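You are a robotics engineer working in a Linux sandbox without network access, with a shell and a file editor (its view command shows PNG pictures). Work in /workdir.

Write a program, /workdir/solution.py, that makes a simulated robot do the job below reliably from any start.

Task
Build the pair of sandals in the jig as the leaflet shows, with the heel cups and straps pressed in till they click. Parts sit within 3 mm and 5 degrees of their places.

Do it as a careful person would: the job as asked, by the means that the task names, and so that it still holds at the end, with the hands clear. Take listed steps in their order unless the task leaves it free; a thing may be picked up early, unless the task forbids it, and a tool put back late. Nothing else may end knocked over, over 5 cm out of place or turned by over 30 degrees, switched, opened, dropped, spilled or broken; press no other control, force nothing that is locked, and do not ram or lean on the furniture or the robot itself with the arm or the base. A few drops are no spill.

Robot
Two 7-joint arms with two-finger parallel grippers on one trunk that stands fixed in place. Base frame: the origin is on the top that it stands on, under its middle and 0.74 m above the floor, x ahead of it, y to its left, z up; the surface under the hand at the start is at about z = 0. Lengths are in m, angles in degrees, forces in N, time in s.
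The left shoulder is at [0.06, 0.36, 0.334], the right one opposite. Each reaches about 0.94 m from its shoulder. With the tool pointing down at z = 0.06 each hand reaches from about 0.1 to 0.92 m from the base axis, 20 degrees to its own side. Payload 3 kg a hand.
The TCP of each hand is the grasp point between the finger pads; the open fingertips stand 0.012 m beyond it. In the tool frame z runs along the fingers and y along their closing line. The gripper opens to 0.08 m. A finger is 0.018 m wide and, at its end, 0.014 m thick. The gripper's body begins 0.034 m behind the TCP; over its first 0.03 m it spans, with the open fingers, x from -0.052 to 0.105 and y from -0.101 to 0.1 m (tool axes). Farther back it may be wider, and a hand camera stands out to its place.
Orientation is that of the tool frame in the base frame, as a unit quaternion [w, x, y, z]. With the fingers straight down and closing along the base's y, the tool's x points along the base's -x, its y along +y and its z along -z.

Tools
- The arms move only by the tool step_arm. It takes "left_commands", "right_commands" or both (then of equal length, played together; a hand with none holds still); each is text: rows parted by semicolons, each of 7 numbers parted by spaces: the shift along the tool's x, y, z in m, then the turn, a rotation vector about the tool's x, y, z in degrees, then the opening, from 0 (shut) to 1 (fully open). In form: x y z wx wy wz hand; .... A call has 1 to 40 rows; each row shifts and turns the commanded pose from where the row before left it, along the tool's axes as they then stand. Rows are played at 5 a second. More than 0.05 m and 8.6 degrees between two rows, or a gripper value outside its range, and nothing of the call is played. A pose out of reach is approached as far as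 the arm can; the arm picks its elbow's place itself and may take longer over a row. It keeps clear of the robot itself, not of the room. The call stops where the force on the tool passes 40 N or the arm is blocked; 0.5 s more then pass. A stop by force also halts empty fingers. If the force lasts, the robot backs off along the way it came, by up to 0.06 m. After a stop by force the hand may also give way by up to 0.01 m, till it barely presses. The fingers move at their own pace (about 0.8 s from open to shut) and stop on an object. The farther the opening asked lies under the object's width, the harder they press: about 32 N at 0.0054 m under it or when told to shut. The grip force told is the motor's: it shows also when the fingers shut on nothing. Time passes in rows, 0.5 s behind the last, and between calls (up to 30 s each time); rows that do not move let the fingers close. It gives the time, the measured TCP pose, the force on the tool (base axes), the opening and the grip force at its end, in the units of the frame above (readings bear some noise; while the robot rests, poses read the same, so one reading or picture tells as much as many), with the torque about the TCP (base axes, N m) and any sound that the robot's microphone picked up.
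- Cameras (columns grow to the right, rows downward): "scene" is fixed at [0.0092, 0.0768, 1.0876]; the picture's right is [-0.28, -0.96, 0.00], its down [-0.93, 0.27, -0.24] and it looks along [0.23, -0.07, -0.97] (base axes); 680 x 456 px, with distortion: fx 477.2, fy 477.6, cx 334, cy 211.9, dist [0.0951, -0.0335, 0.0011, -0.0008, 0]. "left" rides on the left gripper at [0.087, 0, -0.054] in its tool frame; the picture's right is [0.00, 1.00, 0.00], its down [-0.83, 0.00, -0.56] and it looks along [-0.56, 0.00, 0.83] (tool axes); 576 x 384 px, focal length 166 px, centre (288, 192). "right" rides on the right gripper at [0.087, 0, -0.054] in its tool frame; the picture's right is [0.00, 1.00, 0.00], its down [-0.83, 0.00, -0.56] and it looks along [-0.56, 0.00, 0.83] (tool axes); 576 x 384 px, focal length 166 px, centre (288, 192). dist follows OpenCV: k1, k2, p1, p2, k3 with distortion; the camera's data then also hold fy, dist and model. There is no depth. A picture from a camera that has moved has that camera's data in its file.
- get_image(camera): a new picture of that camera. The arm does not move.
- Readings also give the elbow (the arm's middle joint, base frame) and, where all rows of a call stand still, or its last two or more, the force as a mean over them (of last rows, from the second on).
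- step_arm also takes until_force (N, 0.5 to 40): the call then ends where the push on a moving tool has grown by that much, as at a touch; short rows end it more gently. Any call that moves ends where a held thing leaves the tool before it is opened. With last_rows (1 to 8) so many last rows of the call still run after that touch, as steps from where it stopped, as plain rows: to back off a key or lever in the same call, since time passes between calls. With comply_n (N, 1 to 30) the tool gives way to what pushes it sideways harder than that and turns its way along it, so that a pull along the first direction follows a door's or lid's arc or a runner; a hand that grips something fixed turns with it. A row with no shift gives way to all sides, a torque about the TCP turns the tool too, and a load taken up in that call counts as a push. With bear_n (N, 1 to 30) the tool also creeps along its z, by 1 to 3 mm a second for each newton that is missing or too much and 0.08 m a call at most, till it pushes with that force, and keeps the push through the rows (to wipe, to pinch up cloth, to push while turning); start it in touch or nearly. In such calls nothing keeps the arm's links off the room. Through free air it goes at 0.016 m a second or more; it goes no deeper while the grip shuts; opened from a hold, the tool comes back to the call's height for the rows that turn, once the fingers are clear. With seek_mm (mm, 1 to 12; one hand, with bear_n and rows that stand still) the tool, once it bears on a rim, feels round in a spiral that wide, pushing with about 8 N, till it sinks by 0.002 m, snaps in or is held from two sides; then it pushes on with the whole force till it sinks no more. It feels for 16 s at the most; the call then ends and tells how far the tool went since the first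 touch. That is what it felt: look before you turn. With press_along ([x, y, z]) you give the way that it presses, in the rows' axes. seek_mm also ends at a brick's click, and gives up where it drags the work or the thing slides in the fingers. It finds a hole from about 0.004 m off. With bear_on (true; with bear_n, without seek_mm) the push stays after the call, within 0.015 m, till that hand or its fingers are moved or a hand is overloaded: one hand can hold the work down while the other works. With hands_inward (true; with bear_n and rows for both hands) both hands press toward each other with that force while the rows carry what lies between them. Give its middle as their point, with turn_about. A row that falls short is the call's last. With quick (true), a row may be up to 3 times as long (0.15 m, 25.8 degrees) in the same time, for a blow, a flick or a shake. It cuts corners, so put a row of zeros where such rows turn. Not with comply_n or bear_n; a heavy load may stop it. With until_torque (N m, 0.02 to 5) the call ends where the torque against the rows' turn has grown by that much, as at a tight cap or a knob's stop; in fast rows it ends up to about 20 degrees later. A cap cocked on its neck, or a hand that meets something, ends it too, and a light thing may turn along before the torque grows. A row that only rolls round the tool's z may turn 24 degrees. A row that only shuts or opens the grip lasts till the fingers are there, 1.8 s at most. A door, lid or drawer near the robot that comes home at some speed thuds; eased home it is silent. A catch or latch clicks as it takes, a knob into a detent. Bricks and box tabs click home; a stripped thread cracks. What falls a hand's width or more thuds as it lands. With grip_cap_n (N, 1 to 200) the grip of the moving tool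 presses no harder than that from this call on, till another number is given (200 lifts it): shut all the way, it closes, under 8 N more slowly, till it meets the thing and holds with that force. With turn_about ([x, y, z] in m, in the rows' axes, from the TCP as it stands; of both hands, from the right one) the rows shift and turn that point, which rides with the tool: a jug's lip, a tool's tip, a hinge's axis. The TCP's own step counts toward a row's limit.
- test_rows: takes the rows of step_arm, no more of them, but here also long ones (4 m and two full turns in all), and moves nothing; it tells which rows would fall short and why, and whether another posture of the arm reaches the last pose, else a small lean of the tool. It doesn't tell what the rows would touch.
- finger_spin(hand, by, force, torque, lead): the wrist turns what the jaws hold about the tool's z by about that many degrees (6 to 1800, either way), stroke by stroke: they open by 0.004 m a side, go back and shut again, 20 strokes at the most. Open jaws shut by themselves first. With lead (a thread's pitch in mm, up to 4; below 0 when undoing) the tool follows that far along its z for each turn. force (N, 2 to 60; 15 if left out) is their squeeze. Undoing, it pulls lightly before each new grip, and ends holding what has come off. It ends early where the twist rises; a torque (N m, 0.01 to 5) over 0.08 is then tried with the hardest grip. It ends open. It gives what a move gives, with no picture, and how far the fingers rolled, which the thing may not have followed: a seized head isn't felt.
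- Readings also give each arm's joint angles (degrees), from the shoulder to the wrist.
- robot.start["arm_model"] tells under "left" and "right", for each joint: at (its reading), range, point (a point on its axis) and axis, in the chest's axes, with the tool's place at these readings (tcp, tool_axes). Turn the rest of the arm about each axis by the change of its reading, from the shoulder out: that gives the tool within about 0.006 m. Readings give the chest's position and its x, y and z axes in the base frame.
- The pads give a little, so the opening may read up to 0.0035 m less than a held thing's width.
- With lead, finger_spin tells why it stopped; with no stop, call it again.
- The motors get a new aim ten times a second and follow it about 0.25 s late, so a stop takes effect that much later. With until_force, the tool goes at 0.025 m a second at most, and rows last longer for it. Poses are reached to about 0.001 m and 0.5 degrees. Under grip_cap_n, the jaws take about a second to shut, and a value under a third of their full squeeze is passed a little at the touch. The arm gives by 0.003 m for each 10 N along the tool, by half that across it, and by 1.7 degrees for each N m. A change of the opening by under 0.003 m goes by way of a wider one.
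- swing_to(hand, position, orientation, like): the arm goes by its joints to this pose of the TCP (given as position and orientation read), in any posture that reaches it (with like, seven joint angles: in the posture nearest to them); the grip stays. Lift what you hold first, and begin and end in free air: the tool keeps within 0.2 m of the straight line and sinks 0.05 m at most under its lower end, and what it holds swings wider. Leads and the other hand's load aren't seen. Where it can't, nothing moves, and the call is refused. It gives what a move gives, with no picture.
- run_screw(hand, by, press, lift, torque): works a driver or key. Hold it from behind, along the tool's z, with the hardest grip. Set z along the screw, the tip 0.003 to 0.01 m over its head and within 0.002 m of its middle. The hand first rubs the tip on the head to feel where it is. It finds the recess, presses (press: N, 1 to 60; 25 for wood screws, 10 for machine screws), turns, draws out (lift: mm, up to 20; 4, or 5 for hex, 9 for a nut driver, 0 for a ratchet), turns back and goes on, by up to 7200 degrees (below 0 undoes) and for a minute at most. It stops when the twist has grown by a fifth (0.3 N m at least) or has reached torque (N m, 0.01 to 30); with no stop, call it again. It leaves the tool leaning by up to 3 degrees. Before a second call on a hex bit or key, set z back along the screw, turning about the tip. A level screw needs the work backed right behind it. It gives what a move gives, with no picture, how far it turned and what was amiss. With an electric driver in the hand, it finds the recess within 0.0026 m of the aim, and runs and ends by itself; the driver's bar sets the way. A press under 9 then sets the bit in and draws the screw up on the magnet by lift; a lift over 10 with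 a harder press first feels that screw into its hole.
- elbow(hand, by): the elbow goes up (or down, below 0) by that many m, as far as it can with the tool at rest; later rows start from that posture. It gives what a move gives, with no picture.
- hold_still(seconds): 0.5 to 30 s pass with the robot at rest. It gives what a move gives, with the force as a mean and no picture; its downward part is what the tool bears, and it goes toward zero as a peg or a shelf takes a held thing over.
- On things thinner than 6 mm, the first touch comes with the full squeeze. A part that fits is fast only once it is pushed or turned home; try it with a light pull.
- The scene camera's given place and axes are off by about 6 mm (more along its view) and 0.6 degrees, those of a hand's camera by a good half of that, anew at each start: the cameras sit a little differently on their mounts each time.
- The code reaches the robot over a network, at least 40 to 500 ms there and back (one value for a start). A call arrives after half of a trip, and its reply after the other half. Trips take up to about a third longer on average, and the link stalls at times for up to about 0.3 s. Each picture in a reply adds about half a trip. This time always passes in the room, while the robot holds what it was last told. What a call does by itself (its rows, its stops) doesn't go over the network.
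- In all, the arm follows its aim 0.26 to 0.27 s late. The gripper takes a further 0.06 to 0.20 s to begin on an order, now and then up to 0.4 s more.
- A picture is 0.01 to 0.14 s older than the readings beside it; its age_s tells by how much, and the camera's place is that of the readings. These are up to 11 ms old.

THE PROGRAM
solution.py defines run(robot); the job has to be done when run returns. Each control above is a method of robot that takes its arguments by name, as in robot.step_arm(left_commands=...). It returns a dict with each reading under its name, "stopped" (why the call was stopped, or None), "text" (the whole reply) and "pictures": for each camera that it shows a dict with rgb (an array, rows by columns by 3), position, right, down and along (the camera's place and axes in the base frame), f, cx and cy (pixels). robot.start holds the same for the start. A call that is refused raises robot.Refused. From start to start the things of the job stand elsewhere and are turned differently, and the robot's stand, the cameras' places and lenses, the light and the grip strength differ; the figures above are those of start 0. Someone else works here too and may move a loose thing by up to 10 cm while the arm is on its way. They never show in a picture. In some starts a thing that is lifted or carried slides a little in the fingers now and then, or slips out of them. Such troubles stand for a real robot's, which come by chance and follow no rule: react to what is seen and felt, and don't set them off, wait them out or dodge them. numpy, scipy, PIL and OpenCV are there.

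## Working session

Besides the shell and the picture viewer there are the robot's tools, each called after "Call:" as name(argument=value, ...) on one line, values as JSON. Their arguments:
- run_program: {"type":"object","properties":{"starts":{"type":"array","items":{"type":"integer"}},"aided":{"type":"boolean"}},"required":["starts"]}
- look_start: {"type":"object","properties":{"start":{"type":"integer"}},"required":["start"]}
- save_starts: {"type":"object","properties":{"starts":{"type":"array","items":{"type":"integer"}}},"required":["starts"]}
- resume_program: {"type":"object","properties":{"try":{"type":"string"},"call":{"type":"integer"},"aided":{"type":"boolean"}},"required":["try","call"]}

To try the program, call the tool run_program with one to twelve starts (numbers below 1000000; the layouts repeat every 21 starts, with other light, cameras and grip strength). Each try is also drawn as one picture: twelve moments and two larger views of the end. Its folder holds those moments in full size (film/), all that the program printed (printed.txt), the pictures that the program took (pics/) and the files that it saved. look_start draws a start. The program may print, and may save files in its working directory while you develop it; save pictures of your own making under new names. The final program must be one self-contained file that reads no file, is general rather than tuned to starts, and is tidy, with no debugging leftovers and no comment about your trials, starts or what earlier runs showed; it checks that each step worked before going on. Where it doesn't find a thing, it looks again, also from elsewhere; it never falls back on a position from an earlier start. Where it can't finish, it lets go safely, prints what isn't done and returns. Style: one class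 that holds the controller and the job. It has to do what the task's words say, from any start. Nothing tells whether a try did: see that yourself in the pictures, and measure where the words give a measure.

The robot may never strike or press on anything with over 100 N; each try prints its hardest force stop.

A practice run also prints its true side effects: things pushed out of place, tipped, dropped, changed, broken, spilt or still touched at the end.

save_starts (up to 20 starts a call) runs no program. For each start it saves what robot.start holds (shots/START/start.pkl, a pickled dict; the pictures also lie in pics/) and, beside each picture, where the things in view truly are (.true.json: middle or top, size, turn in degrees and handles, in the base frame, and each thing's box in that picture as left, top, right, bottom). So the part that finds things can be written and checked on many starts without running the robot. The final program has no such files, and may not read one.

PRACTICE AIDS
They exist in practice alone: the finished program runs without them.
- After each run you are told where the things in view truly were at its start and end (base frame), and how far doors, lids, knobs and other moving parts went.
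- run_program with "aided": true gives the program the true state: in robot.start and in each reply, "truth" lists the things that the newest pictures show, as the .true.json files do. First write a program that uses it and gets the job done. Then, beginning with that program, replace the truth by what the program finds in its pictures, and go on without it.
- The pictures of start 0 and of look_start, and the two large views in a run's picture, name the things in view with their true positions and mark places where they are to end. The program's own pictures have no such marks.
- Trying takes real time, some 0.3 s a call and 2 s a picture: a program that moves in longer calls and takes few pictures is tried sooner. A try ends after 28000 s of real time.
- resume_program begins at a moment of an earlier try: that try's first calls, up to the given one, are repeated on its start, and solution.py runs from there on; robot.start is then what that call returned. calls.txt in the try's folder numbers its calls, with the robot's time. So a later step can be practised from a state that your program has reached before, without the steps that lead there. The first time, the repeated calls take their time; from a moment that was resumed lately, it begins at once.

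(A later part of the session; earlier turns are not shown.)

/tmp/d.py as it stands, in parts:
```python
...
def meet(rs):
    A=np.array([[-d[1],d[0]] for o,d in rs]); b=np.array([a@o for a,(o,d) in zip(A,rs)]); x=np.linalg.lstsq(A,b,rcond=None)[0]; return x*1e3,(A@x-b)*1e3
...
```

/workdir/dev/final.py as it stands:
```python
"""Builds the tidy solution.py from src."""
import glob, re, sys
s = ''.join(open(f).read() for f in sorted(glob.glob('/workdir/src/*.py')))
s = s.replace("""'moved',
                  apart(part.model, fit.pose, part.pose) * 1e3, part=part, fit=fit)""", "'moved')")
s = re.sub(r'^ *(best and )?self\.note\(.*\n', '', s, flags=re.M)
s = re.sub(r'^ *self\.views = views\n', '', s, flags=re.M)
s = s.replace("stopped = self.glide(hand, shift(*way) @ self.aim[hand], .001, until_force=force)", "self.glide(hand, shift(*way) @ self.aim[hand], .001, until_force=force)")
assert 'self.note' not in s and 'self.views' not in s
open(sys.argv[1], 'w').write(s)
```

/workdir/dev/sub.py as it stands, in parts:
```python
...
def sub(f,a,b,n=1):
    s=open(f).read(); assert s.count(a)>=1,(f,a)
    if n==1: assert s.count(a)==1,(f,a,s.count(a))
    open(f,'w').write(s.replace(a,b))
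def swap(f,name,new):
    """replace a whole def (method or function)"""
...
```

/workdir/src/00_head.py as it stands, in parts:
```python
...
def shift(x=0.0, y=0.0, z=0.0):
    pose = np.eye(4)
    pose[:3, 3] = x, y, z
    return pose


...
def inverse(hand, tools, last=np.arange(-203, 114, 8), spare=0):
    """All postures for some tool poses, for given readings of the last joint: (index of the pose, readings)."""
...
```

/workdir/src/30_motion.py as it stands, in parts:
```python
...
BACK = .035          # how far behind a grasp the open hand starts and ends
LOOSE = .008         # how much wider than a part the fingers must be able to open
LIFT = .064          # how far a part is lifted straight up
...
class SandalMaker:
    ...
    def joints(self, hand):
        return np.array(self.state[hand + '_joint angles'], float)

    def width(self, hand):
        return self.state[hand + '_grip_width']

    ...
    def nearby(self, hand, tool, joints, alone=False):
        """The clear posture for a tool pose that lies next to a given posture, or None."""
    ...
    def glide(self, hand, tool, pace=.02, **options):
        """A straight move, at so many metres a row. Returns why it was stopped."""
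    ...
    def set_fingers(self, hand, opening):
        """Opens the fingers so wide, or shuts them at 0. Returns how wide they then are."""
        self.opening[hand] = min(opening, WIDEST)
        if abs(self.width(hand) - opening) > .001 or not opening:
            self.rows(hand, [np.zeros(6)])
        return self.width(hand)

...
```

```bash
cd /workdir; cat src/30_motion.py; cat dev/sub.py
```

```text
# ---------------------------------------------------------------- the robot and the job

BACK = .035          # how far behind a grasp the open hand starts and ends
LOOSE = .008         # how much wider than a part the fingers must be able to open
LIFT = .064          # how far a part is lifted straight up
HOVER = .018         # how far over its holes or the jig's pins a part is first held
CRUISE = .075        # the height that a hand keeps where it has nothing to do lower down
SHY = .024           # how far the robot keeps its links from one another
AWKWARD = 420        # the cost of a way home above which a better grasp is searched for
STRAY = np.array([.009, 0, .007, .3, .2, .3])      # how far such a grasp may differ from a regular one
ALL_ROUND = np.arange(0, 360, 6)      # the turns at which a sole that has strayed is looked for
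HANDOVER = 160       # what passing a part between the hands costs, against an awkward grip or posture


class SandalMaker:
    """The controller of the two arms and their cameras, and the job."""

    def __init__(self, robot):
        self.robot = robot
        self.troubles = (RuntimeError, ValueError, robot.Refused)      # what a step that goes wrong raises
        self.state = dict(robot.start)
        self.rng = np.random.default_rng(1)
        models = make_models()
        self.aim = {hand: self.tool(hand) for hand in HANDS}
        self.opening = {hand: WIDEST for hand in HANDS}
        self.mount = {hand: np.eye(4) for hand in HANDS}     # how each camera really sits on its hand
        self.gains = {hand: np.ones(3) for hand in HANDS}    # each camera's white balance
        self.held = {hand: None for hand in HANDS}
        self.rests = {hand: READY for hand in HANDS}
        self.refused = {hand: np.full((1, 7), np.inf) for hand in HANDS}
        self.bench, self.jig, self.jig_model = None, None, jig_model()
        self.parts = [SimpleNamespace(kind=kind, side=side, model=models[kind, side], pose=np.eye(4), known=False,
                                      sure=False, pressed=False, presses=0, rest=None,
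                                      grasps=joined([models[kind, side].grasps]))
                      for kind in STEPS for side in HANDS]
        self.heard = ''
        self.daring = 0      # how much nearer to the arms' feet than usual the robot is asked to go

    # ------------------------------------------------------------ readings

    def tool(self, hand):
        w, x, y, z = self.state[hand + '_orientation']
        pose = shift(*self.state[hand + '_position'])
        pose[:3, :3] = Rotation.from_quat([x, y, z, w]).as_matrix()
        return pose

    def joints(self, hand):
        return np.array(self.state[hand + '_joint angles'], float)

    def width(self, hand):
        return self.state[hand + '_grip_width']

    def take(self, reply):
        """Notes a reply's readings and sounds; what a hand holds moves with it. Returns why it was stopped."""
        self.state.update(reply)
        self.heard += ' %s' % reply.get('heard', '')
        for hand, part in self.held.items():
            if part:
                part.pose = self.tool(hand) @ part.in_hand
        return reply['stopped']

    # ------------------------------------------------------------ clearances

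    def room_gap(self, points):
        return room_distance(apply(inv(self.bench), points))

    def load(self, hand):
        """Points on what the hand holds, in the tool's frame."""
        part = self.held[hand]
        return apply(part.in_hand, part.model.cloud) if part else np.zeros((0, 3))

    def robot_balls(self, hand, alone):
        """The spheres of the fixed parts and the other arm (at rest, if alone): true, and as the robot shuns them."""
        links = forward(OTHER[hand], self.rests[OTHER[hand]] if alone else self.joints(OTHER[hand]))[1]
        return np.vstack([FEET, MAST, np.c_[links, RADII]]), np.vstack([
            SHY_FEET - (0, 0, 0, self.daring), MAST, np.c_[links, RADII + SHY]])

    def hand_gap(self, hand, tools, opening, skip=None, load=None, alone=False):
        """The hand's and its load's least distance from everything but its own arm, at each tool pose."""
        tools = np.reshape(tools, (-1, 4, 4))
        opening = np.broadcast_to(opening, len(tools))
        points = apply(tools, hand_points(opening))
        gaps = self.room_gap(points).min(1)
        clouds = [apply(self.jig, JIG_BALLS[:, :3]), apply(self.bench, RACK_POINTS)] + [
            apply(part.pose, part.model.cloud) for part in self.parts
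            if part.known and part is not skip and part is not self.held[hand]]
        if not alone:
            clouds.append(apply(self.tool(OTHER[hand]), hand_points(self.width(OTHER[hand]))))
        small = np.vstack(clouds)
        small = np.c_[small, np.r_[JIG_BALLS[:, 3], np.zeros(len(small) - len(JIG_BALLS))]]
        large, shunned = self.robot_balls(hand, alone)
        balls = np.vstack([small, large])
        gaps = np.minimum(gaps, ball_gaps(apply(tools, hand_balls(opening)), HAND_BALLS[:, 3],
                                          shunned[:, :3], shunned[:, 3]))
        for chunk in np.array_split(np.flatnonzero(gaps > -.002), len(tools) // 40 + 1):
            if len(chunk):
                span = points[chunk].reshape(-1, 3)
                near = balls[box_distance(balls[:, :3], [(span.min(0), span.max(0))]) - balls[:, 3] < .05]
                apart = hand_distance(apply(inv(tools[chunk]), near[:, :3]), opening[chunk]) - near[:, 3]
                gaps[chunk] = np.minimum(gaps[chunk], apart.min(1, initial=1))
        if load is not None and len(load):
            carried = apply(tools, load)
            apart = cKDTree(small[:, :3]).query(carried, distance_upper_bound=.04)[0] - .003
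            gaps = np.minimum(gaps, np.minimum(apart, self.room_gap(carried)).min(1))
            gaps = np.minimum(gaps, ball_gaps(carried[:, ::4], np.zeros(len(load[::4])), large[:, :3], large[:, 3]))
        return gaps

    def arm_gap(self, hand, joints, alone=False):
        """The links' least distance from the robot itself and from the room, in each posture."""
        tools, middles = forward(hand, joints)
        shunned = self.robot_balls(hand, alone)[1]
        free, outer, inner, upper = LINK_OF >= 2, LINK_OF >= 4, LINK_OF <= 1, LINK_OF <= 3
        gaps = [ball_gaps(middles[:, free], RADII[free], shunned[:, :3], shunned[:, 3]),
                ball_gaps(middles[:, outer], RADII[outer], middles[:, inner], RADII[inner] + SHY),
                ball_gaps(apply(tools, HAND_BALLS[:, :3]), HAND_BALLS[:, 3], middles[:, upper], RADII[upper] + SHY),
                (np.minimum(self.room_gap(middles[:, free]), middles[:, free, 2] - .055) - RADII[free]).min(1)]
        other = forward(OTHER[hand], self.rests[OTHER[hand]])[0] if alone else self.tool(OTHER[hand])
        gaps.append((hand_distance(apply(inv(other), middles[:, free]), WIDEST) - RADII[free] - SHY).min(1))
        return np.min(gaps, 0)

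    def lowest(self, hand, tools):
        return apply(tools, np.vstack([hand_points(self.width(hand)), self.load(hand)]))[..., 2].min(-1)

    def clearance(self, hand, joints):
        return np.minimum(self.arm_gap(hand, joints),
                          self.hand_gap(hand, forward(hand, joints)[0], self.width(hand), load=self.load(hand)))

    def postures(self, hand, tools, start=None, alone=False):
        """The best posture for each tool pose, and its cost (infinite where there is none)."""
        tools = np.reshape(tools, (-1, 4, 4))
        start = self.joints(hand) if start is None else start
        index, joints = inverse(hand, tools)
        best, costs = np.zeros((len(tools), 7)), np.full(len(tools), np.inf)
        if len(index):
            apart = self.arm_gap(hand, joints, alone)
            spare = np.minimum(joints - LIMITS[:, 0], LIMITS[:, 1] - joints)
            cost = (.25 * np.abs(joints - start).max(1) + np.abs(joints - READY) @ [.06, .06, .12, 0, .12, .04, .03]
                    + 2000 * np.maximum(.03 - apart, 0) + np.maximum(10 - spare, 0).sum(1) * 2
                    + .5 * np.maximum(np.abs(joints[:, 4]) - 90, 0))
            cost[(apart < .006) | (np.abs(joints[:, None] - self.refused[hand]).max(2).min(1) < 8)] = np.inf
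            order = np.argsort(-cost)
            best[index[order]], costs[index[order]] = joints[order], cost[order]
        return best, costs

    def nearby(self, hand, tool, joints, alone=False):
        """The clear posture for a tool pose that lies next to a given posture, or None."""
        _, found = inverse(hand, tool, joints[6] + np.arange(-30, 30.1, 1.5))
        found = found[np.abs(found - joints).max(1) < 45]
        if not len(found):
            return None
        apart = self.arm_gap(hand, found, alone)
        cost = norm(found - joints, axis=1) + 2000 * np.maximum(.012 - apart, 0)
        return found[cost.argmin()] if apart[cost.argmin()] > .003 else None

    # ------------------------------------------------------------ motion

    def swing(self, hand, tool, like=None):
        """One move by the joints, which ends more exactly than rows do."""
        x, y, z, w = Rotation.from_matrix(tool[:3, :3]).as_quat().tolist()
        like = self.joints(hand) if like is None else like
        try:
            reply = self.robot.swing_to(hand=hand, position=tool[:3, 3].tolist(), orientation=[w, x, y, z],
                                        like=like.tolist())
        except self.robot.Refused:
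            return False
        stopped = self.take(reply)
        self.aim[hand] = self.tool(hand) if stopped else tool
        self.check_hold(hand)
        if stopped or gap(self.tool(hand), tool)[0] > .006:
            raise RuntimeError('the %s arm did not get where it was sent (%s)' % (hand, stopped))
        return True

    def route(self, hand, goal):
        """Postures that lead clear of everything to a goal: straight, over the top, or by two growing trees."""
        start = self.joints(hand)
        ends = np.array([start, goal])
        allowed = np.minimum(self.clearance(hand, ends) - .002, .018)
        floor = np.minimum(self.lowest(hand, forward(hand, ends)[0]) - .004, CRUISE)

        def free(a, b):
            way = np.linspace(a, b, int(np.abs(b - a).max() / 2.5) + 2)
            away = np.maximum(np.abs(way[:, None] - ends).max(2) - 4, 0)
            high = self.lowest(hand, forward(hand, way)[0]) >= np.minimum(floor + .002 * away, CRUISE).min(1)
            return high.all() and (self.clearance(hand, way) >= np.minimum(allowed + .0006 * away, .018).min(1)).all()

        def shortened(path):
            while len(path) > 1:
                step = next(i for i in range(len(path) - 1, 0, -1) if i == 1 or free(path[0], path[i]))
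                path = path[step:]
                yield path[0]

        if free(start, goal):
            return [goal]
        trees = [[[start]], [[goal]]]
        raised = [self.nearby(hand, shift(z=rise) @ forward(hand, end)[0], end) for rise in (.05, .1) for end in ends]
        for attempt in range(260):
            near, far = trees[attempt % 2], trees[1 - attempt % 2]
            wish = raised[attempt] if attempt < len(raised) else None
            if attempt % 6 >= 4:
                joints = near[int(len(near) * self.rng.uniform() ** .5)][-1]
                step = self.rng.normal((.01, 0, .025, 0, 0, 0), (.025, .025, .015, .1, .1, .2))
                wish = self.nearby(hand, moved(forward(hand, joints)[0], step), joints)
            if wish is None:
                between = start + (goal - start) * self.rng.uniform(-.1, 1.1)
                wish = between + (READY - between) * self.rng.uniform(0, .8) + self.rng.normal(0, 8 + attempt / 8, 7)
            path = min(near, key=lambda branch: norm(branch[-1] - wish))
            step = np.clip(wish, *EASY_LIMITS.T) - path[-1]
            new = path[-1] + step * min(1, (50 if attempt % 4 < 2 else 20) / np.abs(step).max(initial=1))
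            if free(path[-1], new):
                near.append(path + [new])
                other = min(far, key=lambda branch: norm(branch[-1] - new))
                if free(new, other[-1]):
                    whole = path + [new] + other[::-1]
                    return list(shortened(whole[::-1] if attempt % 2 else whole))
        return None

    def travel(self, hand, goal, needed=True):
        """Takes the arm to a posture. Returns whether it got there."""
        for longest in np.outer((1, .5, .25), (75, 60, 75, 60, 90, 90, 130)):
            if np.abs(goal - self.joints(hand)).max() < .3:
                return True
            path = self.route(hand, goal)
            if path is None:
                break
            for a, b in zip([self.joints(hand)] + path, path):
                way = np.linspace(a, b, int((np.abs(b - a) / longest).max()) + 2)[1:]
                if not all(self.swing(hand, forward(hand, joints)[0], joints) for joints in way):
                    break
            else:
                return True
        self.refused[hand] = np.vstack([self.refused[hand], goal])
        if needed:
            raise RuntimeError('the %s arm found no way to its goal' % hand)
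        return False

    def rows(self, hand, steps, **options):
        """Plays steps (tool frame) with the fingers as they were last told. Returns why it was stopped."""
        text = ';'.join(' '.join('%.5f' % value for value in (*step[:3], *np.degrees(step[3:]),
                                                              self.opening[hand] / WIDEST)) for step in steps)
        return self.take(self.robot.step_arm(**{hand + '_commands': text}, **options))

    def glide(self, hand, tool, pace=.02, **options):
        """A straight move, at so many metres a row. Returns why it was stopped."""
        start = self.aim[hand]
        whole, (length, angle) = vector_of(inv(start) @ tool), gap(start, tool)
        count = min(40, math.ceil(max(length / pace, angle / 6, 1)))
        way = [start @ nudge(whole * i / count) for i in range(count + 1)]
        stopped = self.rows(hand, [vector_of(inv(a) @ b) for a, b in zip(way, way[1:])], **options)
        self.aim[hand] = tool
        if stopped:
            gone = vector_of(inv(start) @ self.tool(hand))[:3] @ whole[:3] / max(length ** 2, 1e-9)
            self.aim[hand] = start @ nudge(whole * np.clip(gone, -1, 1))
        self.check_hold(hand)
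        return stopped

    def set_fingers(self, hand, opening):
        """Opens the fingers so wide, or shuts them at 0. Returns how wide they then are."""
        self.opening[hand] = min(opening, WIDEST)
        if abs(self.width(hand) - opening) > .001 or not opening:
            self.rows(hand, [np.zeros(6)])
        return self.width(hand)

    def check_hold(self, hand):
        part = self.held[hand]
        if part and self.width(hand) < max(.4 * part.width, part.width - .008):
            self.held[hand], part.known = None, False
            raise RuntimeError('the %s slipped out of the %s hand' % (part.model.kind, hand))

    def choose_rests(self):
        """Gives each arm a resting posture as far out as the room allows."""
        rests = READY + np.array([(out, lean, 0, -30, 0, 30, 0) for out in (-15, 0, 12) for lean in (0, -12)])
        for hand in HANDS:
            gaps = np.minimum(self.arm_gap(hand, rests, True),
                              self.hand_gap(hand, forward(hand, rests)[0], WIDEST, alone=True))
            self.rests[hand] = rests[np.argmax(np.minimum(gaps, .04))]

    def rest(self, hand):
        return np.abs(self.rests[hand] - self.joints(hand)).max() < 3 or self.travel(hand, self.rests[hand], False)

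    def park(self, hand):
        """Takes an arm out of the other's way, and the other first where that one bars the way."""
        if not (self.rest(hand) or self.rest(OTHER[hand]) and self.rest(hand)):
            raise RuntimeError('the %s arm finds no way back' % hand)

    # ------------------------------------------------------------ looking

    def robot_boxes(self):
        """The arms' feet and the hands as boxes that hide what is behind them."""
        return [(np.eye(4), both_sides([((-.09, .29, 0), (.125, .43, .3))]))] + [
            (self.tool(hand), np.delete(hand_boxes(self.width(hand)), (2, 3), 0) + [[-.0007], [.0007]])
            for hand in HANDS]

    def bench_boxes(self, skip=None):
        """The same for the bench, the jig's pins and the soles that are held or lie in the jig."""
        return [(self.bench, BENCH[1:] + [[.0015], [-.0015]]), (self.jig, PINS)] + [
            (part.pose, part.model.boxes) for part in self.in_jig() + list(self.held.values())
            if part and part.kind in SOLES and part is not skip]

    def picture(self, camera):
        view = make_view(self.robot.get_image(camera=camera)['pictures'][camera], self.robot_boxes(), camera)
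        if camera in HANDS:
            view.pose = view.given @ self.mount[camera]
            view.rgb *= self.gains[camera]
        return view

    def look(self, hand, points, distance, others=(), steepest=90, flattest=35, margin=.022):
        """Takes a hand's camera to a clear view of some points, unlike the other views, and takes a picture."""
        target, count, draw = points.mean(0), 1200, self.rng.uniform
        still = [boxes for boxes in self.robot_boxes() if gap(boxes[0], self.tool(hand))[0] > 0]
        still += self.bench_boxes()[:2]
        for farthest, margin in ((1.4, margin), (1.8, margin), (2.4, margin), (2, .02), (3, .02)):
            around, up = draw(0, 2 * np.pi, count), np.radians(draw(flattest, steepest, count))
            toward = -np.c_[np.cos(around) * np.cos(up), np.sin(around) * np.cos(up), np.sin(up)]
            ranges = distance * draw(.9, farthest, count)
            tools = frames(target - toward * ranges[:, None], unit(np.cross(toward, draw(-1, 1, (count, 3)))), toward)
            off_centre = Rotation.from_euler('yx', draw((-.25, -.35), (.25, -.1), (count, 2)))
            tools[:, :3, :3] = tools[:, :3, :3] @ off_centre.as_matrix()
            tools = tools @ inv(LENS)
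            costs = 100 * ranges / distance
            for view in others:
                between = np.degrees(np.arccos(np.clip(toward @ unit(target - view.pose[:3, 3]), -1, 1)))
                costs += 2.5 * np.maximum(np.maximum(55 - between, between - 125), 0)
            keep = np.flatnonzero(self.lowest(hand, tools) > CRUISE)
            keep = keep[np.argsort(costs[keep])[:500]]
            keep = keep[self.hand_gap(hand, tools[keep], self.width(hand), load=self.load(hand)) > margin][:200]
            joints, posture_costs = self.postures(hand, tools[keep])
            costs = costs[keep] + posture_costs + np.where(self.arm_gap(hand, joints) < margin - .015, np.inf, 0)
            best = np.argsort(costs)[:40]
            for i in best:
                trial = SimpleNamespace(pose=tools[keep[i]] @ LENS, focal=166, centre=np.array([288, 192]),
                                        size=np.array([576, 330]), bend=np.zeros(2), blockers=still)
                costs[i] += 250 * hidden(trial, points).mean()
            for i in best[np.argsort(costs[best])[:3]]:
                if np.isfinite(costs[i]) and self.travel(hand, joints[i], needed=False):
                    return self.picture(hand)
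        raise RuntimeError('the %s hand finds no place to look from' % hand)
import re
T='/workdir/src/10_things.py';V='/workdir/src/20_vision.py';M='/workdir/src/30_motion.py';J='/workdir/src/40_job.py';H='/workdir/src/00_head.py';L='/workdir/dev/log.py'
def sub(f,a,b,n=1):
    s=open(f).read(); assert s.count(a)>=1,(f,a)
    if n==1: assert s.count(a)==1,(f,a,s.count(a))
    open(f,'w').write(s.replace(a,b))
def swap(f,name,new):
    """replace a whole def (method or function)"""
    s=open(f).read(); m=re.search(r'^( *)def %s\('%name,s,re.M); assert m,name
    ind=m.group(1); e=re.search(r'\n\n+(?=%s\S|\Z)'%(' {0,%d}'%len(ind)),s[m.start():])
    # skip blank lines inside the body
    pos=m.start(); 
    for e in re.finditer(r'\n\n+(?= {0,%d}\S)|\n*\Z'%len(ind),s[pos:]): break
    open(f,'w').write(s[:pos]+new.strip('\n')+s[pos+e.start():])
```

```bash
cd /workdir; sed -n 275,445p src/40_job.py; grep -n "EASY_LIMITS\|^LIMITS" src/*.py
```

```text
            room = np.minimum(room, self.hand_gap(hand, tools, grasps.openings, part, alone=True))
            best = np.argsort(-room)[:250]
            reached, joints = inverse(hand, tools[best], spare=5)
            arm = np.full(len(best), -.2)
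            np.maximum.at(arm, reached, self.arm_gap(hand, joints, True) if len(joints) else [])
            room = np.min([room[best], self.way_gap(hand, tools[best], grasps.openings[best], part, True),
                           (arm - .005) / 3], 0)
            order = best[np.argsort(grasps.costs[best] * 1e-5 - np.minimum(room, .004))]
            kept = order[np.tril(index[order, None] == index[order], -1).sum(1) < 3][:50]
            if (room >= .004).sum() > 30 and spread < .3:
                break
            index, strays = np.tile(index[kept], 10), np.tile(strays[kept], (10, 1))
            strays[len(kept):] += self.rng.normal(0, spread * STRAY, strays[len(kept):].shape)
            strays = np.clip(strays, -STRAY, STRAY)
        return chosen(grasps, [i for i in kept if room[best == i] > .001])

    def plan_pick(self, part):
        """The hand, grasp and posture from which a part best gets home, by way of the other hand if need be."""
        grasps, giver = part.grasps, self.holder(part)
        tools = part.pose @ grasps.tools
        onward = {hand: self.placings(hand, part, grasps.tools, grasps.widths).costs for hand in HANDS}
        plans = []
        for hand in [OTHER[giver]] if giver else HANDS:
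            gaps = self.way_gap(hand, tools, grasps.openings, part, not giver)
            clear = np.flatnonzero(gaps > .001)
            joints, costs = self.postures(hand, tools[clear], self.joints(hand), not giver)
            costs += grasps.costs[clear] + 8000 * np.maximum(.005 - gaps[clear], 0)
            plans += [(cost + min(onward[hand][i], 900), hand, i, posture)
                      for cost, i, posture in zip(costs, clear, joints)]
            passed = onward[OTHER[hand]] + grasps.costs
            for k in np.argsort(costs)[:120]:
                if costs[k] + HANDOVER + passed.min() < min(plan[0] for plan in plans):
                    following = self.next_grips(part, grasps.tools[clear[k]], grasps.openings[clear[k]], passed, .0055)
                    plans += [(costs[k] + HANDOVER + passed[j], hand, clear[k], joints[k]) for j in following[:1]]
        best, least = None, np.inf
        for cost, hand, index, posture in sorted(plans, key=lambda plan: plan[0])[:80]:
            before = self.nearby(hand, tools[index] @ shift(z=-BACK), posture, not giver) if cost < least else None
            if before is not None:
                for rise, penalty in () if giver else ((.024, 200), (LIFT, 60)):
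                    cost += penalty * (self.nearby(hand, shift(z=rise) @ tools[index], posture, True) is None)
                room = self.way_gap(hand, tools[index, None], grasps.openings[index, None], part, not giver)[0]
                if cost < least:
                    best, least = SimpleNamespace(hand=hand, index=index, before=before,
                                                  awkward=cost > AWKWARD or room < .0025), cost
        best and self.note('pick plan', best.hand, best.index, least, 'onward', onward[best.hand][best.index], 'width', grasps.widths[best.index], 'tool z', tools[best.index, :3, 2])
        return best

    # ------------------------------------------------------------ handling

    def pick(self, part):
        """Takes a part from the bench or from the other hand. Returns whether there was room to."""
        giver, plan = self.holder(part), self.plan_pick(part)
        if not giver and (plan is None or plan.awkward) and part.kind not in SOLES:
            for self.daring in (0, .003, .006, .009):
                part.grasps = joined([part.grasps] + [self.tight_grasps(hand, part) for hand in HANDS])
                if plan := self.plan_pick(part):
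                    break
        if plan is None:
            return False
        grasps, hand, index = part.grasps, plan.hand, plan.index
        grasps.costs[index] += 30
        if not giver:
            self.park(OTHER[hand])
        self.set_fingers(hand, min(grasps.openings[index], self.width(hand)))
        self.travel(hand, plan.before)
        self.set_fingers(hand, grasps.openings[index])
        if not self.follow(part, [self.picture(camera) for camera in (hand, giver) if camera], STEADY, .5):
            part.sure = False
            raise RuntimeError('the %s is not where it was' % part.kind)
        part.sure, tool = False, part.pose @ grasps.tools[index]
        self.align(hand, tool @ shift(z=-.022))
        self.glide(hand, tool, .003, until_force=4)
        if gap(self.tool(hand), tool)[0] > .004:
            raise RuntimeError('the fingers met something on their way to the %s' % part.kind)
        width = self.set_fingers(hand, 0)
        self.note('gripped', hand, width, grasps.widths[index], vector_of(inv(tool) @ self.tool(hand)), self.state[hand + '_force'])
        if not -.006 < width - grasps.widths[index] < .004:
            raise RuntimeError('the fingers did not shut on the %s as they should' % part.kind)
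        part.width = width
        part.in_hand = shift(*(inv(self.tool(hand)) @ tool)[:3, 3] * (1, 0, 1)) @ inv(grasps.tools[index])
        if giver:
            self.release(giver)
        self.held[hand], part.pressed, part.presses, part.clicks_before = part, False, 0, self.clicks()
        if not giver:
            part.rest = part.pose
            in_rack = (self.room_gap(apply(part.pose, part.model.tips)) < -.004).any()
            way = part.pose[:3, 2] if in_rack else np.array([0, 0, 1])
            if self.glide(hand, shift(*way * .024) @ self.aim[hand], .004, until_force=15):
                self.release(hand)
                raise RuntimeError('the %s is caught on something' % part.kind)
            self.glide(hand, shift(z=LIFT - .024) @ self.aim[hand], .01, until_force=15)
        if not self.follow(part, [self.picture(hand)], least=.5):
            self.locate(part)
        return True

    def make_room(self, part):
        """Moves a loose part away from one that it keeps the hands from."""
        part.sure, points = False, cKDTree(apply(part.pose, part.model.cloud))
        loose = {points.query(apply(other.pose, other.model.cloud))[0].min(): other for other in self.parts
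                 if other.kind in PEGGED and other.known and not other.pressed and other is not part}
        for other in (loose[distance] for distance in sorted(loose) if distance < .06):
            self.locate(other)
            if self.pick(other):
                return
        raise RuntimeError('there is no room to grip the %s' % part.kind)

    def release(self, hand):
        """Opens the fingers a little and draws them back."""
        self.held[hand] = None
        self.set_fingers(hand, self.width(hand) + LOOSE + .002)
        self.glide(hand, self.aim[hand] @ shift(z=-BACK), .005, until_force=10)

    def align(self, hand, tool):
        """Brings the tool to a pose near by, as exactly as the arm can."""
        wish = tool
        for _ in range(3):
            if not self.swing(hand, wish):
                self.glide(hand, wish, .002, until_force=5)
            miss = tool[:3, 3] - self.tool(hand)[:3, 3]
            self.note('align', miss * 1e3, gap(tool, self.tool(hand))[1])
            if norm(miss) < .0007:
                return
            wish = shift(*miss * .7) @ wish

    def offer(self, giver, part):
        """Holds a part out so that the other hand can take it with a grip that gets it home."""
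        taker, grasps, grip = OTHER[giver], part.grasps, inv(part.in_hand)
        costs = grasps.costs + self.placings(taker, part, grasps.tools, grasps.widths).costs
        offers, count = [], 1500
        for index in self.next_grips(part, grip, part.width + LOOSE + .002, costs, .003)[:5]:
            poses = np.tile(np.eye(4), (count, 1, 1))
            poses[:, :3, :3] = Rotation.random(count, random_state=self.rng).as_matrix()
            poses[:, :3, 3] = self.rng.uniform((.2, -.1, .11), (.38, .1, .24), (count, 3))
            tools = {giver: poses @ grip, taker: poses @ grasps.tools[index]}
            lean = sum(np.maximum(tools[hand][:, :3, 2] @ unit(np.array([0, SIDE[hand], .7])), -.8) for hand in HANDS)
            keep = np.argsort(lean)[:150]
            for hand in HANDS:
                keep = keep[self.hand_gap(hand, tools[hand][keep], WIDEST, part, alone=True) > .035][:70]
            (giving, first), (taking, second) = (self.postures(hand, tools[hand][keep], READY, True) for hand in tools)
            between = ball_gaps(forward(giver, giving)[1], RADII, forward(taker, taking)[1], RADII)
            total = (costs[index] + first + second + 200 * poses[keep, 2, 3] + 3000 * np.maximum(.04 - between, 0)
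                     + np.where(between < .015, np.inf, 0))
            offers += [offer for offer in zip(total, giving) if offer[0] < np.inf]
        self.note('offers', len(offers), min([offer[0] for offer in offers], default=None))
        if not offers:
            self.set_down(giver)
            raise RuntimeError('the %s could not be handed over' % part.kind)
        self.park(taker)
        self.travel(giver, min(offers, key=lambda offer: offer[0])[1])
        part.sure = False

    def set_down(self, hand):
        """Puts a sole back where it lay, or a small part on the free board where the soles lay."""
        part, count = self.held[hand], 150
        self.park(OTHER[hand])
        poses, costs = part.rest[None], np.zeros(1)
        if part.kind not in SOLES:
            ways_up = [part.rest, self.seat(part), part.pose] * (count // 3)
            poses = np.array([turn('z', self.rng.uniform(0, 360)) @ way_up for way_up in ways_up])
            spots = apply(self.bench, np.c_[np.full(count, .04), self.rng.uniform(.2, .34, count) * SIDE[hand],
                                            np.full(count, BENCH[1, 1, 2])])
            poses[:, :3, 3] += spots - apply(poses, part.model.middle[None])[:, 0]
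            poses[:, 2, 3] += spots[:, 2] - apply(poses, part.model.cloud)[..., 2].min(1)
            others = np.array([other.pose[:3, 3] for other in self.parts if other is not part])
            costs = 3000 * np.maximum(.1 - cKDTree(others).query(spots)[0], 0) + np.tile((0, 50, 200), count // 3)
        tools = poses @ inv(part.in_hand)
        sunk = np.maximum(.002 - self.hand_gap(hand, tools, part.width + LOOSE, part), 0) * (part.kind not in SOLES)
        joints, awkward = self.postures(hand, shift(z=.05) @ tools)
        costs = costs + awkward + 20000 * sunk
        if not any(self.travel(hand, joints[i], False) for i in np.argsort(costs)[:3] if costs[i] < np.inf):
            raise RuntimeError('there is no room to put the %s down' % part.kind)
src/00_head.py:94:LIMITS = np.array([[-160, 160], [-96, 96], [-160, 160], [10, 173], [-160, 160], [-20, 175], [-204, 114]], float)
src/00_head.py:95:EASY_LIMITS = LIMITS + (5, -5)
src/30_motion.py:209:            step = np.clip(wish, *EASY_LIMITS.T) - path[-1]
```

```bash
cd /workdir; grep -n "def inverse" -A32 src/*.py | cut -c1-150; ls runs | tail -5; ls runs/042*; cat dev/tl.py
```

```text
src/00_head.py:148:def inverse(hand, tools, last=np.arange(-203, 114, 8), spare=0):
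src/00_head.py-149-    """All postures for some tool poses, for given readings of the last joint: (index of the pose, readings)."""
src/00_head.py-150-    tools = np.reshape(tools, (-1, 4, 4))
src/00_head.py-151-    if hand == 'left':
src/00_head.py-152-        tools = MIRROR @ tools @ MIRROR
src/00_head.py-153-    q7 = np.radians(last)
src/00_head.py-154-    wrist = ((inv(SHOULDER) @ tools @ inv(FLANGE))[:, None] @ inv(link(6, q7))).reshape(-1, 4, 4)
src/00_head.py-155-    index, q7 = np.repeat(np.arange(len(tools)), len(q7)), np.tile(q7, len(tools))
src/00_head.py-156-    back = -np.einsum('nji,nj->ni', wrist[:, :3, :3], wrist[:, :3, 3])
src/00_head.py-157-    upper, lower = math.hypot(.0825, .316), math.hypot(.0825, .384)
src/00_head.py-158-    upper_at, lower_at = math.atan2(-.316, -.0825), math.atan2(.384, -.0825)
src/00_head.py-159-    bend = (upper ** 2 + lower ** 2 - (back ** 2).sum(1)) / (2 * upper * lower)
src/00_head.py-160-    q4 = (upper_at - lower_at + np.arccos(np.clip(bend, -1, 1)) + np.pi) % (2 * np.pi) - np.pi
src/00_head.py-161-    across, along = upper * np.cos(upper_at - q4) + .0825, upper * np.sin(upper_at - q4) - .384
src/00_head.py-162-    lean = along / np.maximum(np.hypot(back[:, 0], back[:, 1]), 1e-9)
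src/00_head.py-163-    k = np.flatnonzero((np.abs(bend) < 1) & (np.abs(lean) < 1))
src/00_head.py-164-    branch, k = np.repeat([1, -1], len(k)), np.tile(k, 2)
src/00_head.py-165-    q6 = (np.arctan2(back[k, 0], back[k, 1]) + branch * np.arccos(lean[k]) + 1) % (2 * np.pi) - 1
src/00_head.py-166-    sixth = link(5, q6)[:, :3, :3]
src/00_head.py-167-    seen = np.einsum('nij,nj->ni', sixth, back[k])
src/00_head.py-168-    q5 = (np.arctan2(0, across[k]) - np.arctan2(seen[:, 1], seen[:, 0]) + np.pi) % (2 * np.pi) - np.pi
src/00_head.py-169-    third = wrist[k, :3, :3] @ np.swapaxes(link(3, q4[k])[:, :3, :3] @ link(4, q5)[:, :3, :3] @ sixth, 1, 2)
src/00_head.py-170-    joints = np.degrees(np.vstack([np.stack([
src/00_head.py-171-        np.arctan2(sign * third[:, 1, 2], sign * third[:, 0, 2]), sign * np.arccos(np.clip(third[:, 2, 2], -1, 1)),
src/00_head.py-172-        np.arctan2(sign * third[:, 2, 1], -sign * third[:, 2, 0]), -q4[k], q5, np.pi - q6, q7[k]], 1)
src/00_head.py-173-        for sign in (1, -1)]))
src/00_head.py-174-    allowed = ((joints > LIMITS[:, 0] + spare) & (joints < LIMITS[:, 1] - spare)).all(1)
src/00_head.py-175-    return np.tile(index[k], 2)[allowed], joints[allowed]
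src/00_head.py-176-
src/00_head.py-177-
src/00_head.py-178-def hand_boxes(opening):
src/00_head.py-179-    finger = np.array(FINGER) + [0, opening / 2, 0]
src/00_head.py-180-    return np.concatenate([PALM, finger, np.sort(finger * [1, -1, 1], 1)])
042_start27
042_start28
042_start29
042_start30
043_start29
runs/042_start20:
calls.txt
film
film.png
pics
printed.txt
solution.py

runs/042_start21:
calls.txt
film
film.png
pics
printed.txt
solution.py

runs/042_start22:
calls.txt
film
film.png
pics
printed.txt
solution.py

runs/042_start23:
calls.txt
film
film.png
pics
printed.txt
solution.py

runs/042_start24:
calls.txt
film
film.png
pics
printed.txt
solution.py

runs/042_start25:
calls.txt
film
film.png
pics
printed.txt
solution.py

runs/042_start26:
calls.txt
film
film.png
pics
printed.txt
solution.py

runs/042_start27:
calls.txt
film
film.png
pics
printed.txt
solution.py

runs/042_start28:
calls.txt
film
film.png
pics
printed.txt
solution.py

runs/042_start29:
calls.txt
film
film.png
pics
printed.txt
solution.py

runs/042_start30:
calls.txt
film
film.png
pics
printed.txt
solution.py
import sys
exec(open('dev/off.py').read())
run,c0,c1=sys.argv[1],int(sys.argv[2]),int(sys.argv[3])
calls=[l.split() for l in open(run+'/calls.txt')]
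fs=iter(sorted(glob.glob(run+'/pics/*.json'),key=lambda f:int(f.split('/')[-1].split('_')[0]))[3:]); last=0; out=''
for c in calls:
    n,t=int(c[0]),float(c[1]); o='%s%.1f'%('w' if c[3]=='swing_to' else 'r',t-last); last=t
    if c[3]=='get_image':
        f=next(fs); d=json.load(open(f)); T=frames(np.array(d['position']),np.array(d['down']),np.array(d['along']))@inv(LENS)
        o='[c%d %s %d,%d,%d]'%(n,f.split('/')[-1].split('_')[0]+f.split('_')[-1][0],*(T[:3,3]*100))
    if c0<=n<=c1: out+=o+' '
print(out)
```

```bash
cd /workdir; cat runs/043_start29/printed.txt | cut -c1-400 | head -40; cat runs/042_start29/printed.txt | cut -c1-300; cat runs/042_start22/printed.txt | cut -c1-300; cat dev/replay.py; ls -t dev | head -20
```

```text
None
{'left_position': [0.4648, 0.4683, 0.497], 'left_force': [0.6, -1.0, 0.0], 'left_finger_force': 0.1, 'left_joint angles': [-14.6, -25.0, -0.3, 120.0, 0.0, 85.0, 0.0], 'left_elbow': [0.0001, 0.3488, 0.6528], 'right_position': [0.2495, 0.4106, 0.1344], 'right_force': [0.8, -0.1, -0.9], 'right_finger_force': 25.8, 'right_joint angles': [43.1, 72.4, 56.8, 59.2, -38.4, 63.2, -6.7], 'right_elbow': [0.24
Both outsoles are in place.
Both midsoles are in place.
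Both footbeds are in place.
Both cushions are in place.
Both heel cups are in place.
Both instep straps are in place.
Trying again: the right arm did not get where it was sent (stopped (right hand): the arm was blocked (forearm on something outside); the commanded pose is now the measured one).
Trying again: the left hand finds no place to look from.
Trying again: the left hand finds no place to look from.
Trying again: the left hand finds no place to look from.
Both toe straps are in place.
Both sandals are built.
Both outsoles are in place.
Both midsoles are in place.
Both footbeds are in place.
Trying again: the cushion is not where it was.
Trying again: the fingers did not shut on the cushion as they should.
Both cushions are in place.
Trying again: the right arm did not get where it was sent (stopped (right hand): the arm was blocked (forearm on something outside); the commanded pose is now the measured one).
Trying again: the heel cup has moved in the fingers.
Both heel cups are in place.
Both instep straps are in place.
Both toe straps are in place.
Both sandals are built.
exec(open('dev/off.py').read())
ms=get_models(); make_models=lambda: ms
def rebuild(run,upto):
    """a maker with the calibration of an unaided run, and the steps before `upto` seated"""
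    s=SandalMaker(SimpleNamespace(Refused=KeyError,start=pickle.load(open('shots/0/start.pkl','rb'))))
    s.note=lambda *a,part=None,fit=None: print(*['%.2f'%x if isinstance(x,float) else x for x in a], '' if fit is None else vector_of(inv(s.seat(part))@fit.pose)*[1e3,1e3,1e3,57.3,57.3,57.3])
    s.files={int(f.split('/')[-1].split('_')[0]):f for f in glob.glob(run+'/pics/*.png') if 'scene' not in f}
    def view(n,opening=.05):
        f=s.files[n]; v=pic(f); v.pose=v.given@s.mount[v.hand]; v.rgb*=s.gains[v.hand]
        v.fixed=[s.robot_boxes()[0],(v.given@inv(LENS),np.delete(hand_boxes(opening),(2,3),0))]; v.blockers=list(v.fixed); return v
    s.view=view
    ns=[n for n in sorted(s.files) if n>0]; vs=[view(n,.08) for n in ns[:28]]
    vs=[v for v in vs if abs(abs(v.given[1,0])-1)>.0005][:20]
    near=vs[:5]+vs[10:15]; far=vs[5:10]+vs[15:]
    s.spot_jig(near[:1],shift(.4),(.3,.4),.3); s.jig,s.mount,sc=fit_mounts(near+far,s.jig_model,s.jig,s.mount); s.bench=s.jig
    for h in HANDS: s.gains[h]=white_balance([v for v in near if v.hand==h],s.jig_model,s.jig)
    s.far=[view(int(v.name.split("_")[0]),.08) for v in far]
    for p in s.parts:
        if STEPS.index(p.kind)<STEPS.index(upto): p.pose=s.seat(p); p.known=p.sure=p.pressed=True
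    return s
def fake(s,verbose=True):
    def swing(hand,tool,like=None):
        like=s.joints(hand) if like is None else like; way=np.linspace(s.joints(hand),like,25); t,m=forward(hand,way); g=s.room_gap(m)-RADII; g[:,LINK_OF<2]=9; k=np.unravel_index(g.argmin(),g.shape)
        if verbose: print('  swing',hand,np.round(like),'room %.3f link %d at'%(g.min(),LINK_OF[k[1]]),m[k],'clear %.3f'%s.clearance(hand,way).min())
        put(s,hand,like); s.take({'stopped':None}); return True
    s.swing=swing; s.picture=lambda c: SimpleNamespace(pose=s.tool(c)@LENS)
replay.py
tl.py
sheet.py
src_042
final_042.py
t_jig.py
off.py
findall.py
x_cal.py
unused.py
final.py
log.py
p.sh
cases.py
x4.py
x3.py
plot.py
x2.py
x1.py
guard.py
```

```bash
cd /workdir; cat > /tmp/e.py <<'EOF'
exec(open('dev/sub.py').read())
sub(M,'''    def nearby(self, hand, tool, joints, alone=False):
        """The clear posture for a tool pose that lies next to a given posture, or None."""
        _, found = inverse(hand, tool, joints[6] + np.arange(-30, 30.1, 1.5))
''','''    def nearby(self, hand, tool, joints, alone=False, spare=0):
        """The clear posture for a tool pose that lies next to a given posture, or None."""
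        _, found = inverse(hand, tool, joints[6] + np.arange(-30, 30.1, 1.5), spare)
''')
sub(J,'''(self.nearby(hand, shift(z=rise) @ tools[index], posture, True) is None)''','''(self.nearby(hand, shift(z=rise) @ tools[index], posture, True, 3) is None)''')
sub(J,'''            self.glide(hand, shift(z=LIFT - .024) @ self.aim[hand], .01, until_force=15)
''','''            for lifted in (shift(z=rise) @ self.aim[hand] for rise in (LIFT - .024, .025, .012)):
                if self.nearby(hand, lifted, self.joints(hand), True, 5) is not None:
                    self.glide(hand, lifted, .01, until_force=15)
                    break
''')
swap(J,'release','''
    def release(self, hand):
        """Opens the fingers a little and draws them back, giving way to whatever they meet."""
        self.held[hand], clear = None, self.aim[hand] @ shift(z=-BACK)
        self.set_fingers(hand, self.width(hand) + LOOSE + .002)
        for _ in range(3):
            if not self.glide(hand, clear, .005, until_force=10):
                return
            self.set_fingers(hand, self.width(hand) + .005)
''')
EOF
python3 /tmp/e.py; cat runs/042_start24/printed.txt | cut -c1-250; grep -n "Trying" -c runs/042_start*/printed.txt
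```

```text
Both outsoles are in place.
Both midsoles are in place.
Both footbeds are in place.
Trying again: the cushion has turned in the fingers.
Both cushions are in place.
Both heel cups are in place.
Trying again: the right arm did not get where it was sent (stopped (right hand): the force on the tool passed its limit at 40 N (the readings are from after the stop); the commanded pose is now the measured one).
Both instep straps are in place.
Trying again: the toe strap could not be handed over.
Both toe straps are in place.
Both sandals are built.
runs/042_start20/printed.txt:54
runs/042_start21/printed.txt:38
runs/042_start22/printed.txt:4
runs/042_start23/printed.txt:3
runs/042_start24/printed.txt:3
runs/042_start25/printed.txt:0
runs/042_start26/printed.txt:0
runs/042_start27/printed.txt:3
runs/042_start28/printed.txt:2
runs/042_start29/printed.txt:4
runs/042_start30/printed.txt:0
```

```bash
cd /workdir; cat > /tmp/e.py <<'EOF'
exec(open('dev/sub.py').read())
swap(J,'release','''
    def release(self, hand):
        """Opens the fingers a little and draws them back; where they catch on the way, they open farther."""
        self.held[hand], clear = None, self.aim[hand] @ shift(z=-BACK)
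        for _ in range(3):
            self.set_fingers(hand, self.width(hand) + LOOSE + .002)
            if not self.glide(hand, clear, .005, until_force=10):
                return
''')
EOF
python3 /tmp/e.py; python3 dev/final.py /workdir/solution.py; python3 dev/unused.py solution.py; awk 'length>120' solution.py; python3 -c "import ast;ast.parse(open('solution.py').read())"; wc solution.py; diff dev/final_042.py solution.py
```

```text
no doc link
no doc project
no doc sample
unused def __init__
no doc __init__
no doc tool
unused arg next_grips self
no doc free
  1985  13190 109333 solution.py
94a95
> EASY_LIMITS = LIMITS + (5, -5)
272a274,278
> def over_jig(jig, points):
>     """Which points lie over the jig's plate."""
>     return (np.abs(apply(inv(jig), points)[..., :2]) < BENCH[2, 1, :2]).all(-1)
> 
> 
850c856,857
<     best = max(fits, key=lambda fit: fit.score - .1 * unrest(model, fit.pose, bench) + .04 * (fit.pose[2, 2] > .999))
---
>     bonus = .07 if model.kind == 'cushion' else .04      # for standing level
>     best = max(fits, key=lambda fit: fit.score - .1 * unrest(model, fit.pose, bench) + bonus * (fit.pose[2, 2] > .999))
887c894,895
<         depths = (view.pose[2, 3] - .033) / np.maximum(-rays[:, 2], 1e-3)
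---
>         low, high = ((view.pose[2, 3] - height) / np.maximum(-rays[:, 2], 1e-3) for height in (.033, .053))
>         depths = np.where(over_jig(bench, view.pose[:3, 3] + rays * high[:, None]), high, low)
1075c1083
<     def nearby(self, hand, tool, joints, alone=False):
---
>     def nearby(self, hand, tool, joints, alone=False, spare=0):
1077c1085
<         _, found = inverse(hand, tool, joints[6] + np.arange(-30, 30.1, 1.5))
---
>         _, found = inverse(hand, tool, joints[6] + np.arange(-30, 30.1, 1.5), spare)
1137c1145
<             step = np.clip(wish, *LIMITS.T) - path[-1]
---
>             step = np.clip(wish, *EASY_LIMITS.T) - path[-1]
1297,1298c1305,1306
<         return [part for part in self.parts if part.known and not self.holder(part)
<                 and (np.abs((inv(self.jig) @ part.pose)[:2, 3]) < .1).all()]
---
>         return [part for part in self.parts
>                 if part.known and not self.holder(part) and over_jig(self.jig, part.pose[None, :3, 3])[0]]
1418,1419c1426
<             return any(self.accept(part, fit_shaped(nearest(views, spot), part.model, any_way_up(part.model, spot),
<                                                     FREE, self.bench), .48)
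---
>             return any(self.accept(part, self.fit_loose(part, nearest(views, spot), spot), .48)
1464,1465c1471,1480
<         guesses = any_way_up(part.model, apply(part.pose, part.model.middle[None])[0])
<         return self.accept(part, fit_shaped(views, part.model, guesses, FREE, None if holder else self.bench), .6)
---
>         return self.accept(part, self.fit_loose(part, views, apply(part.pose, part.model.middle[None])[0]), .6)
> 
>     def fit_loose(self, part, views, spot):
>         """The best fit of a small part that is any way up near a spot, or has dropped into its seat there."""
>         on_bench = not self.holder(part) and not over_jig(self.jig, spot[None])[0]
>         fit = fit_shaped(views, part.model, any_way_up(part.model, spot), FREE, self.bench if on_bench else None)
>         if not self.holder(part) and norm(self.seat(part)[:3, 3] - spot) < .06:
>             seated = fit_shaped(views, part.model, self.seat(part)[None], FREE)
>             return seated if seated.score > fit.score - .05 else fit
>         return fit
1566c1581
<                     cost += penalty * (self.nearby(hand, shift(z=rise) @ tools[index], posture, True) is None)
---
>                     cost += penalty * (self.nearby(hand, shift(z=rise) @ tools[index], posture, True, 3) is None)
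1578c1593
<         if not giver and (plan is None or plan.awkward) and part.kind in PEGGED:
---
>         if not giver and (plan is None or plan.awkward) and part.kind not in SOLES:
1615c1630,1633
<             self.glide(hand, shift(z=LIFT - .024) @ self.aim[hand], .01, until_force=15)
---
>             for lifted in (shift(z=rise) @ self.aim[hand] for rise in (LIFT - .024, .025, .012)):
>                 if self.nearby(hand, lifted, self.joints(hand), True, 5) is not None:
>                     self.glide(hand, lifted, .01, until_force=15)
>                     break
1632,1635c1650,1655
<         """Opens the fingers a little and draws them back."""
<         self.held[hand] = None
<         self.set_fingers(hand, self.width(hand) + LOOSE + .002)
<         self.glide(hand, self.aim[hand] @ shift(z=-BACK), .005, until_force=10)
---
>         """Opens the fingers a little and draws them back; where they catch on the way, they open farther."""
>         self.held[hand], clear = None, self.aim[hand] @ shift(z=-BACK)
>         for _ in range(3):
>             self.set_fingers(hand, self.width(hand) + LOOSE + .002)
>             if not self.glide(hand, clear, .005, until_force=10):
>                 return
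1922c1942
<                 part.sure = part.sure or part.known and kind not in PEGGED
---
>                 part.sure = part.sure or part.known and kind in SOLES
```

```bash
cd /workdir; cp solution.py dev/final_044.py; rm -rf dev/src_044; cp -r src dev/src_044
```

```text
(no output)
```

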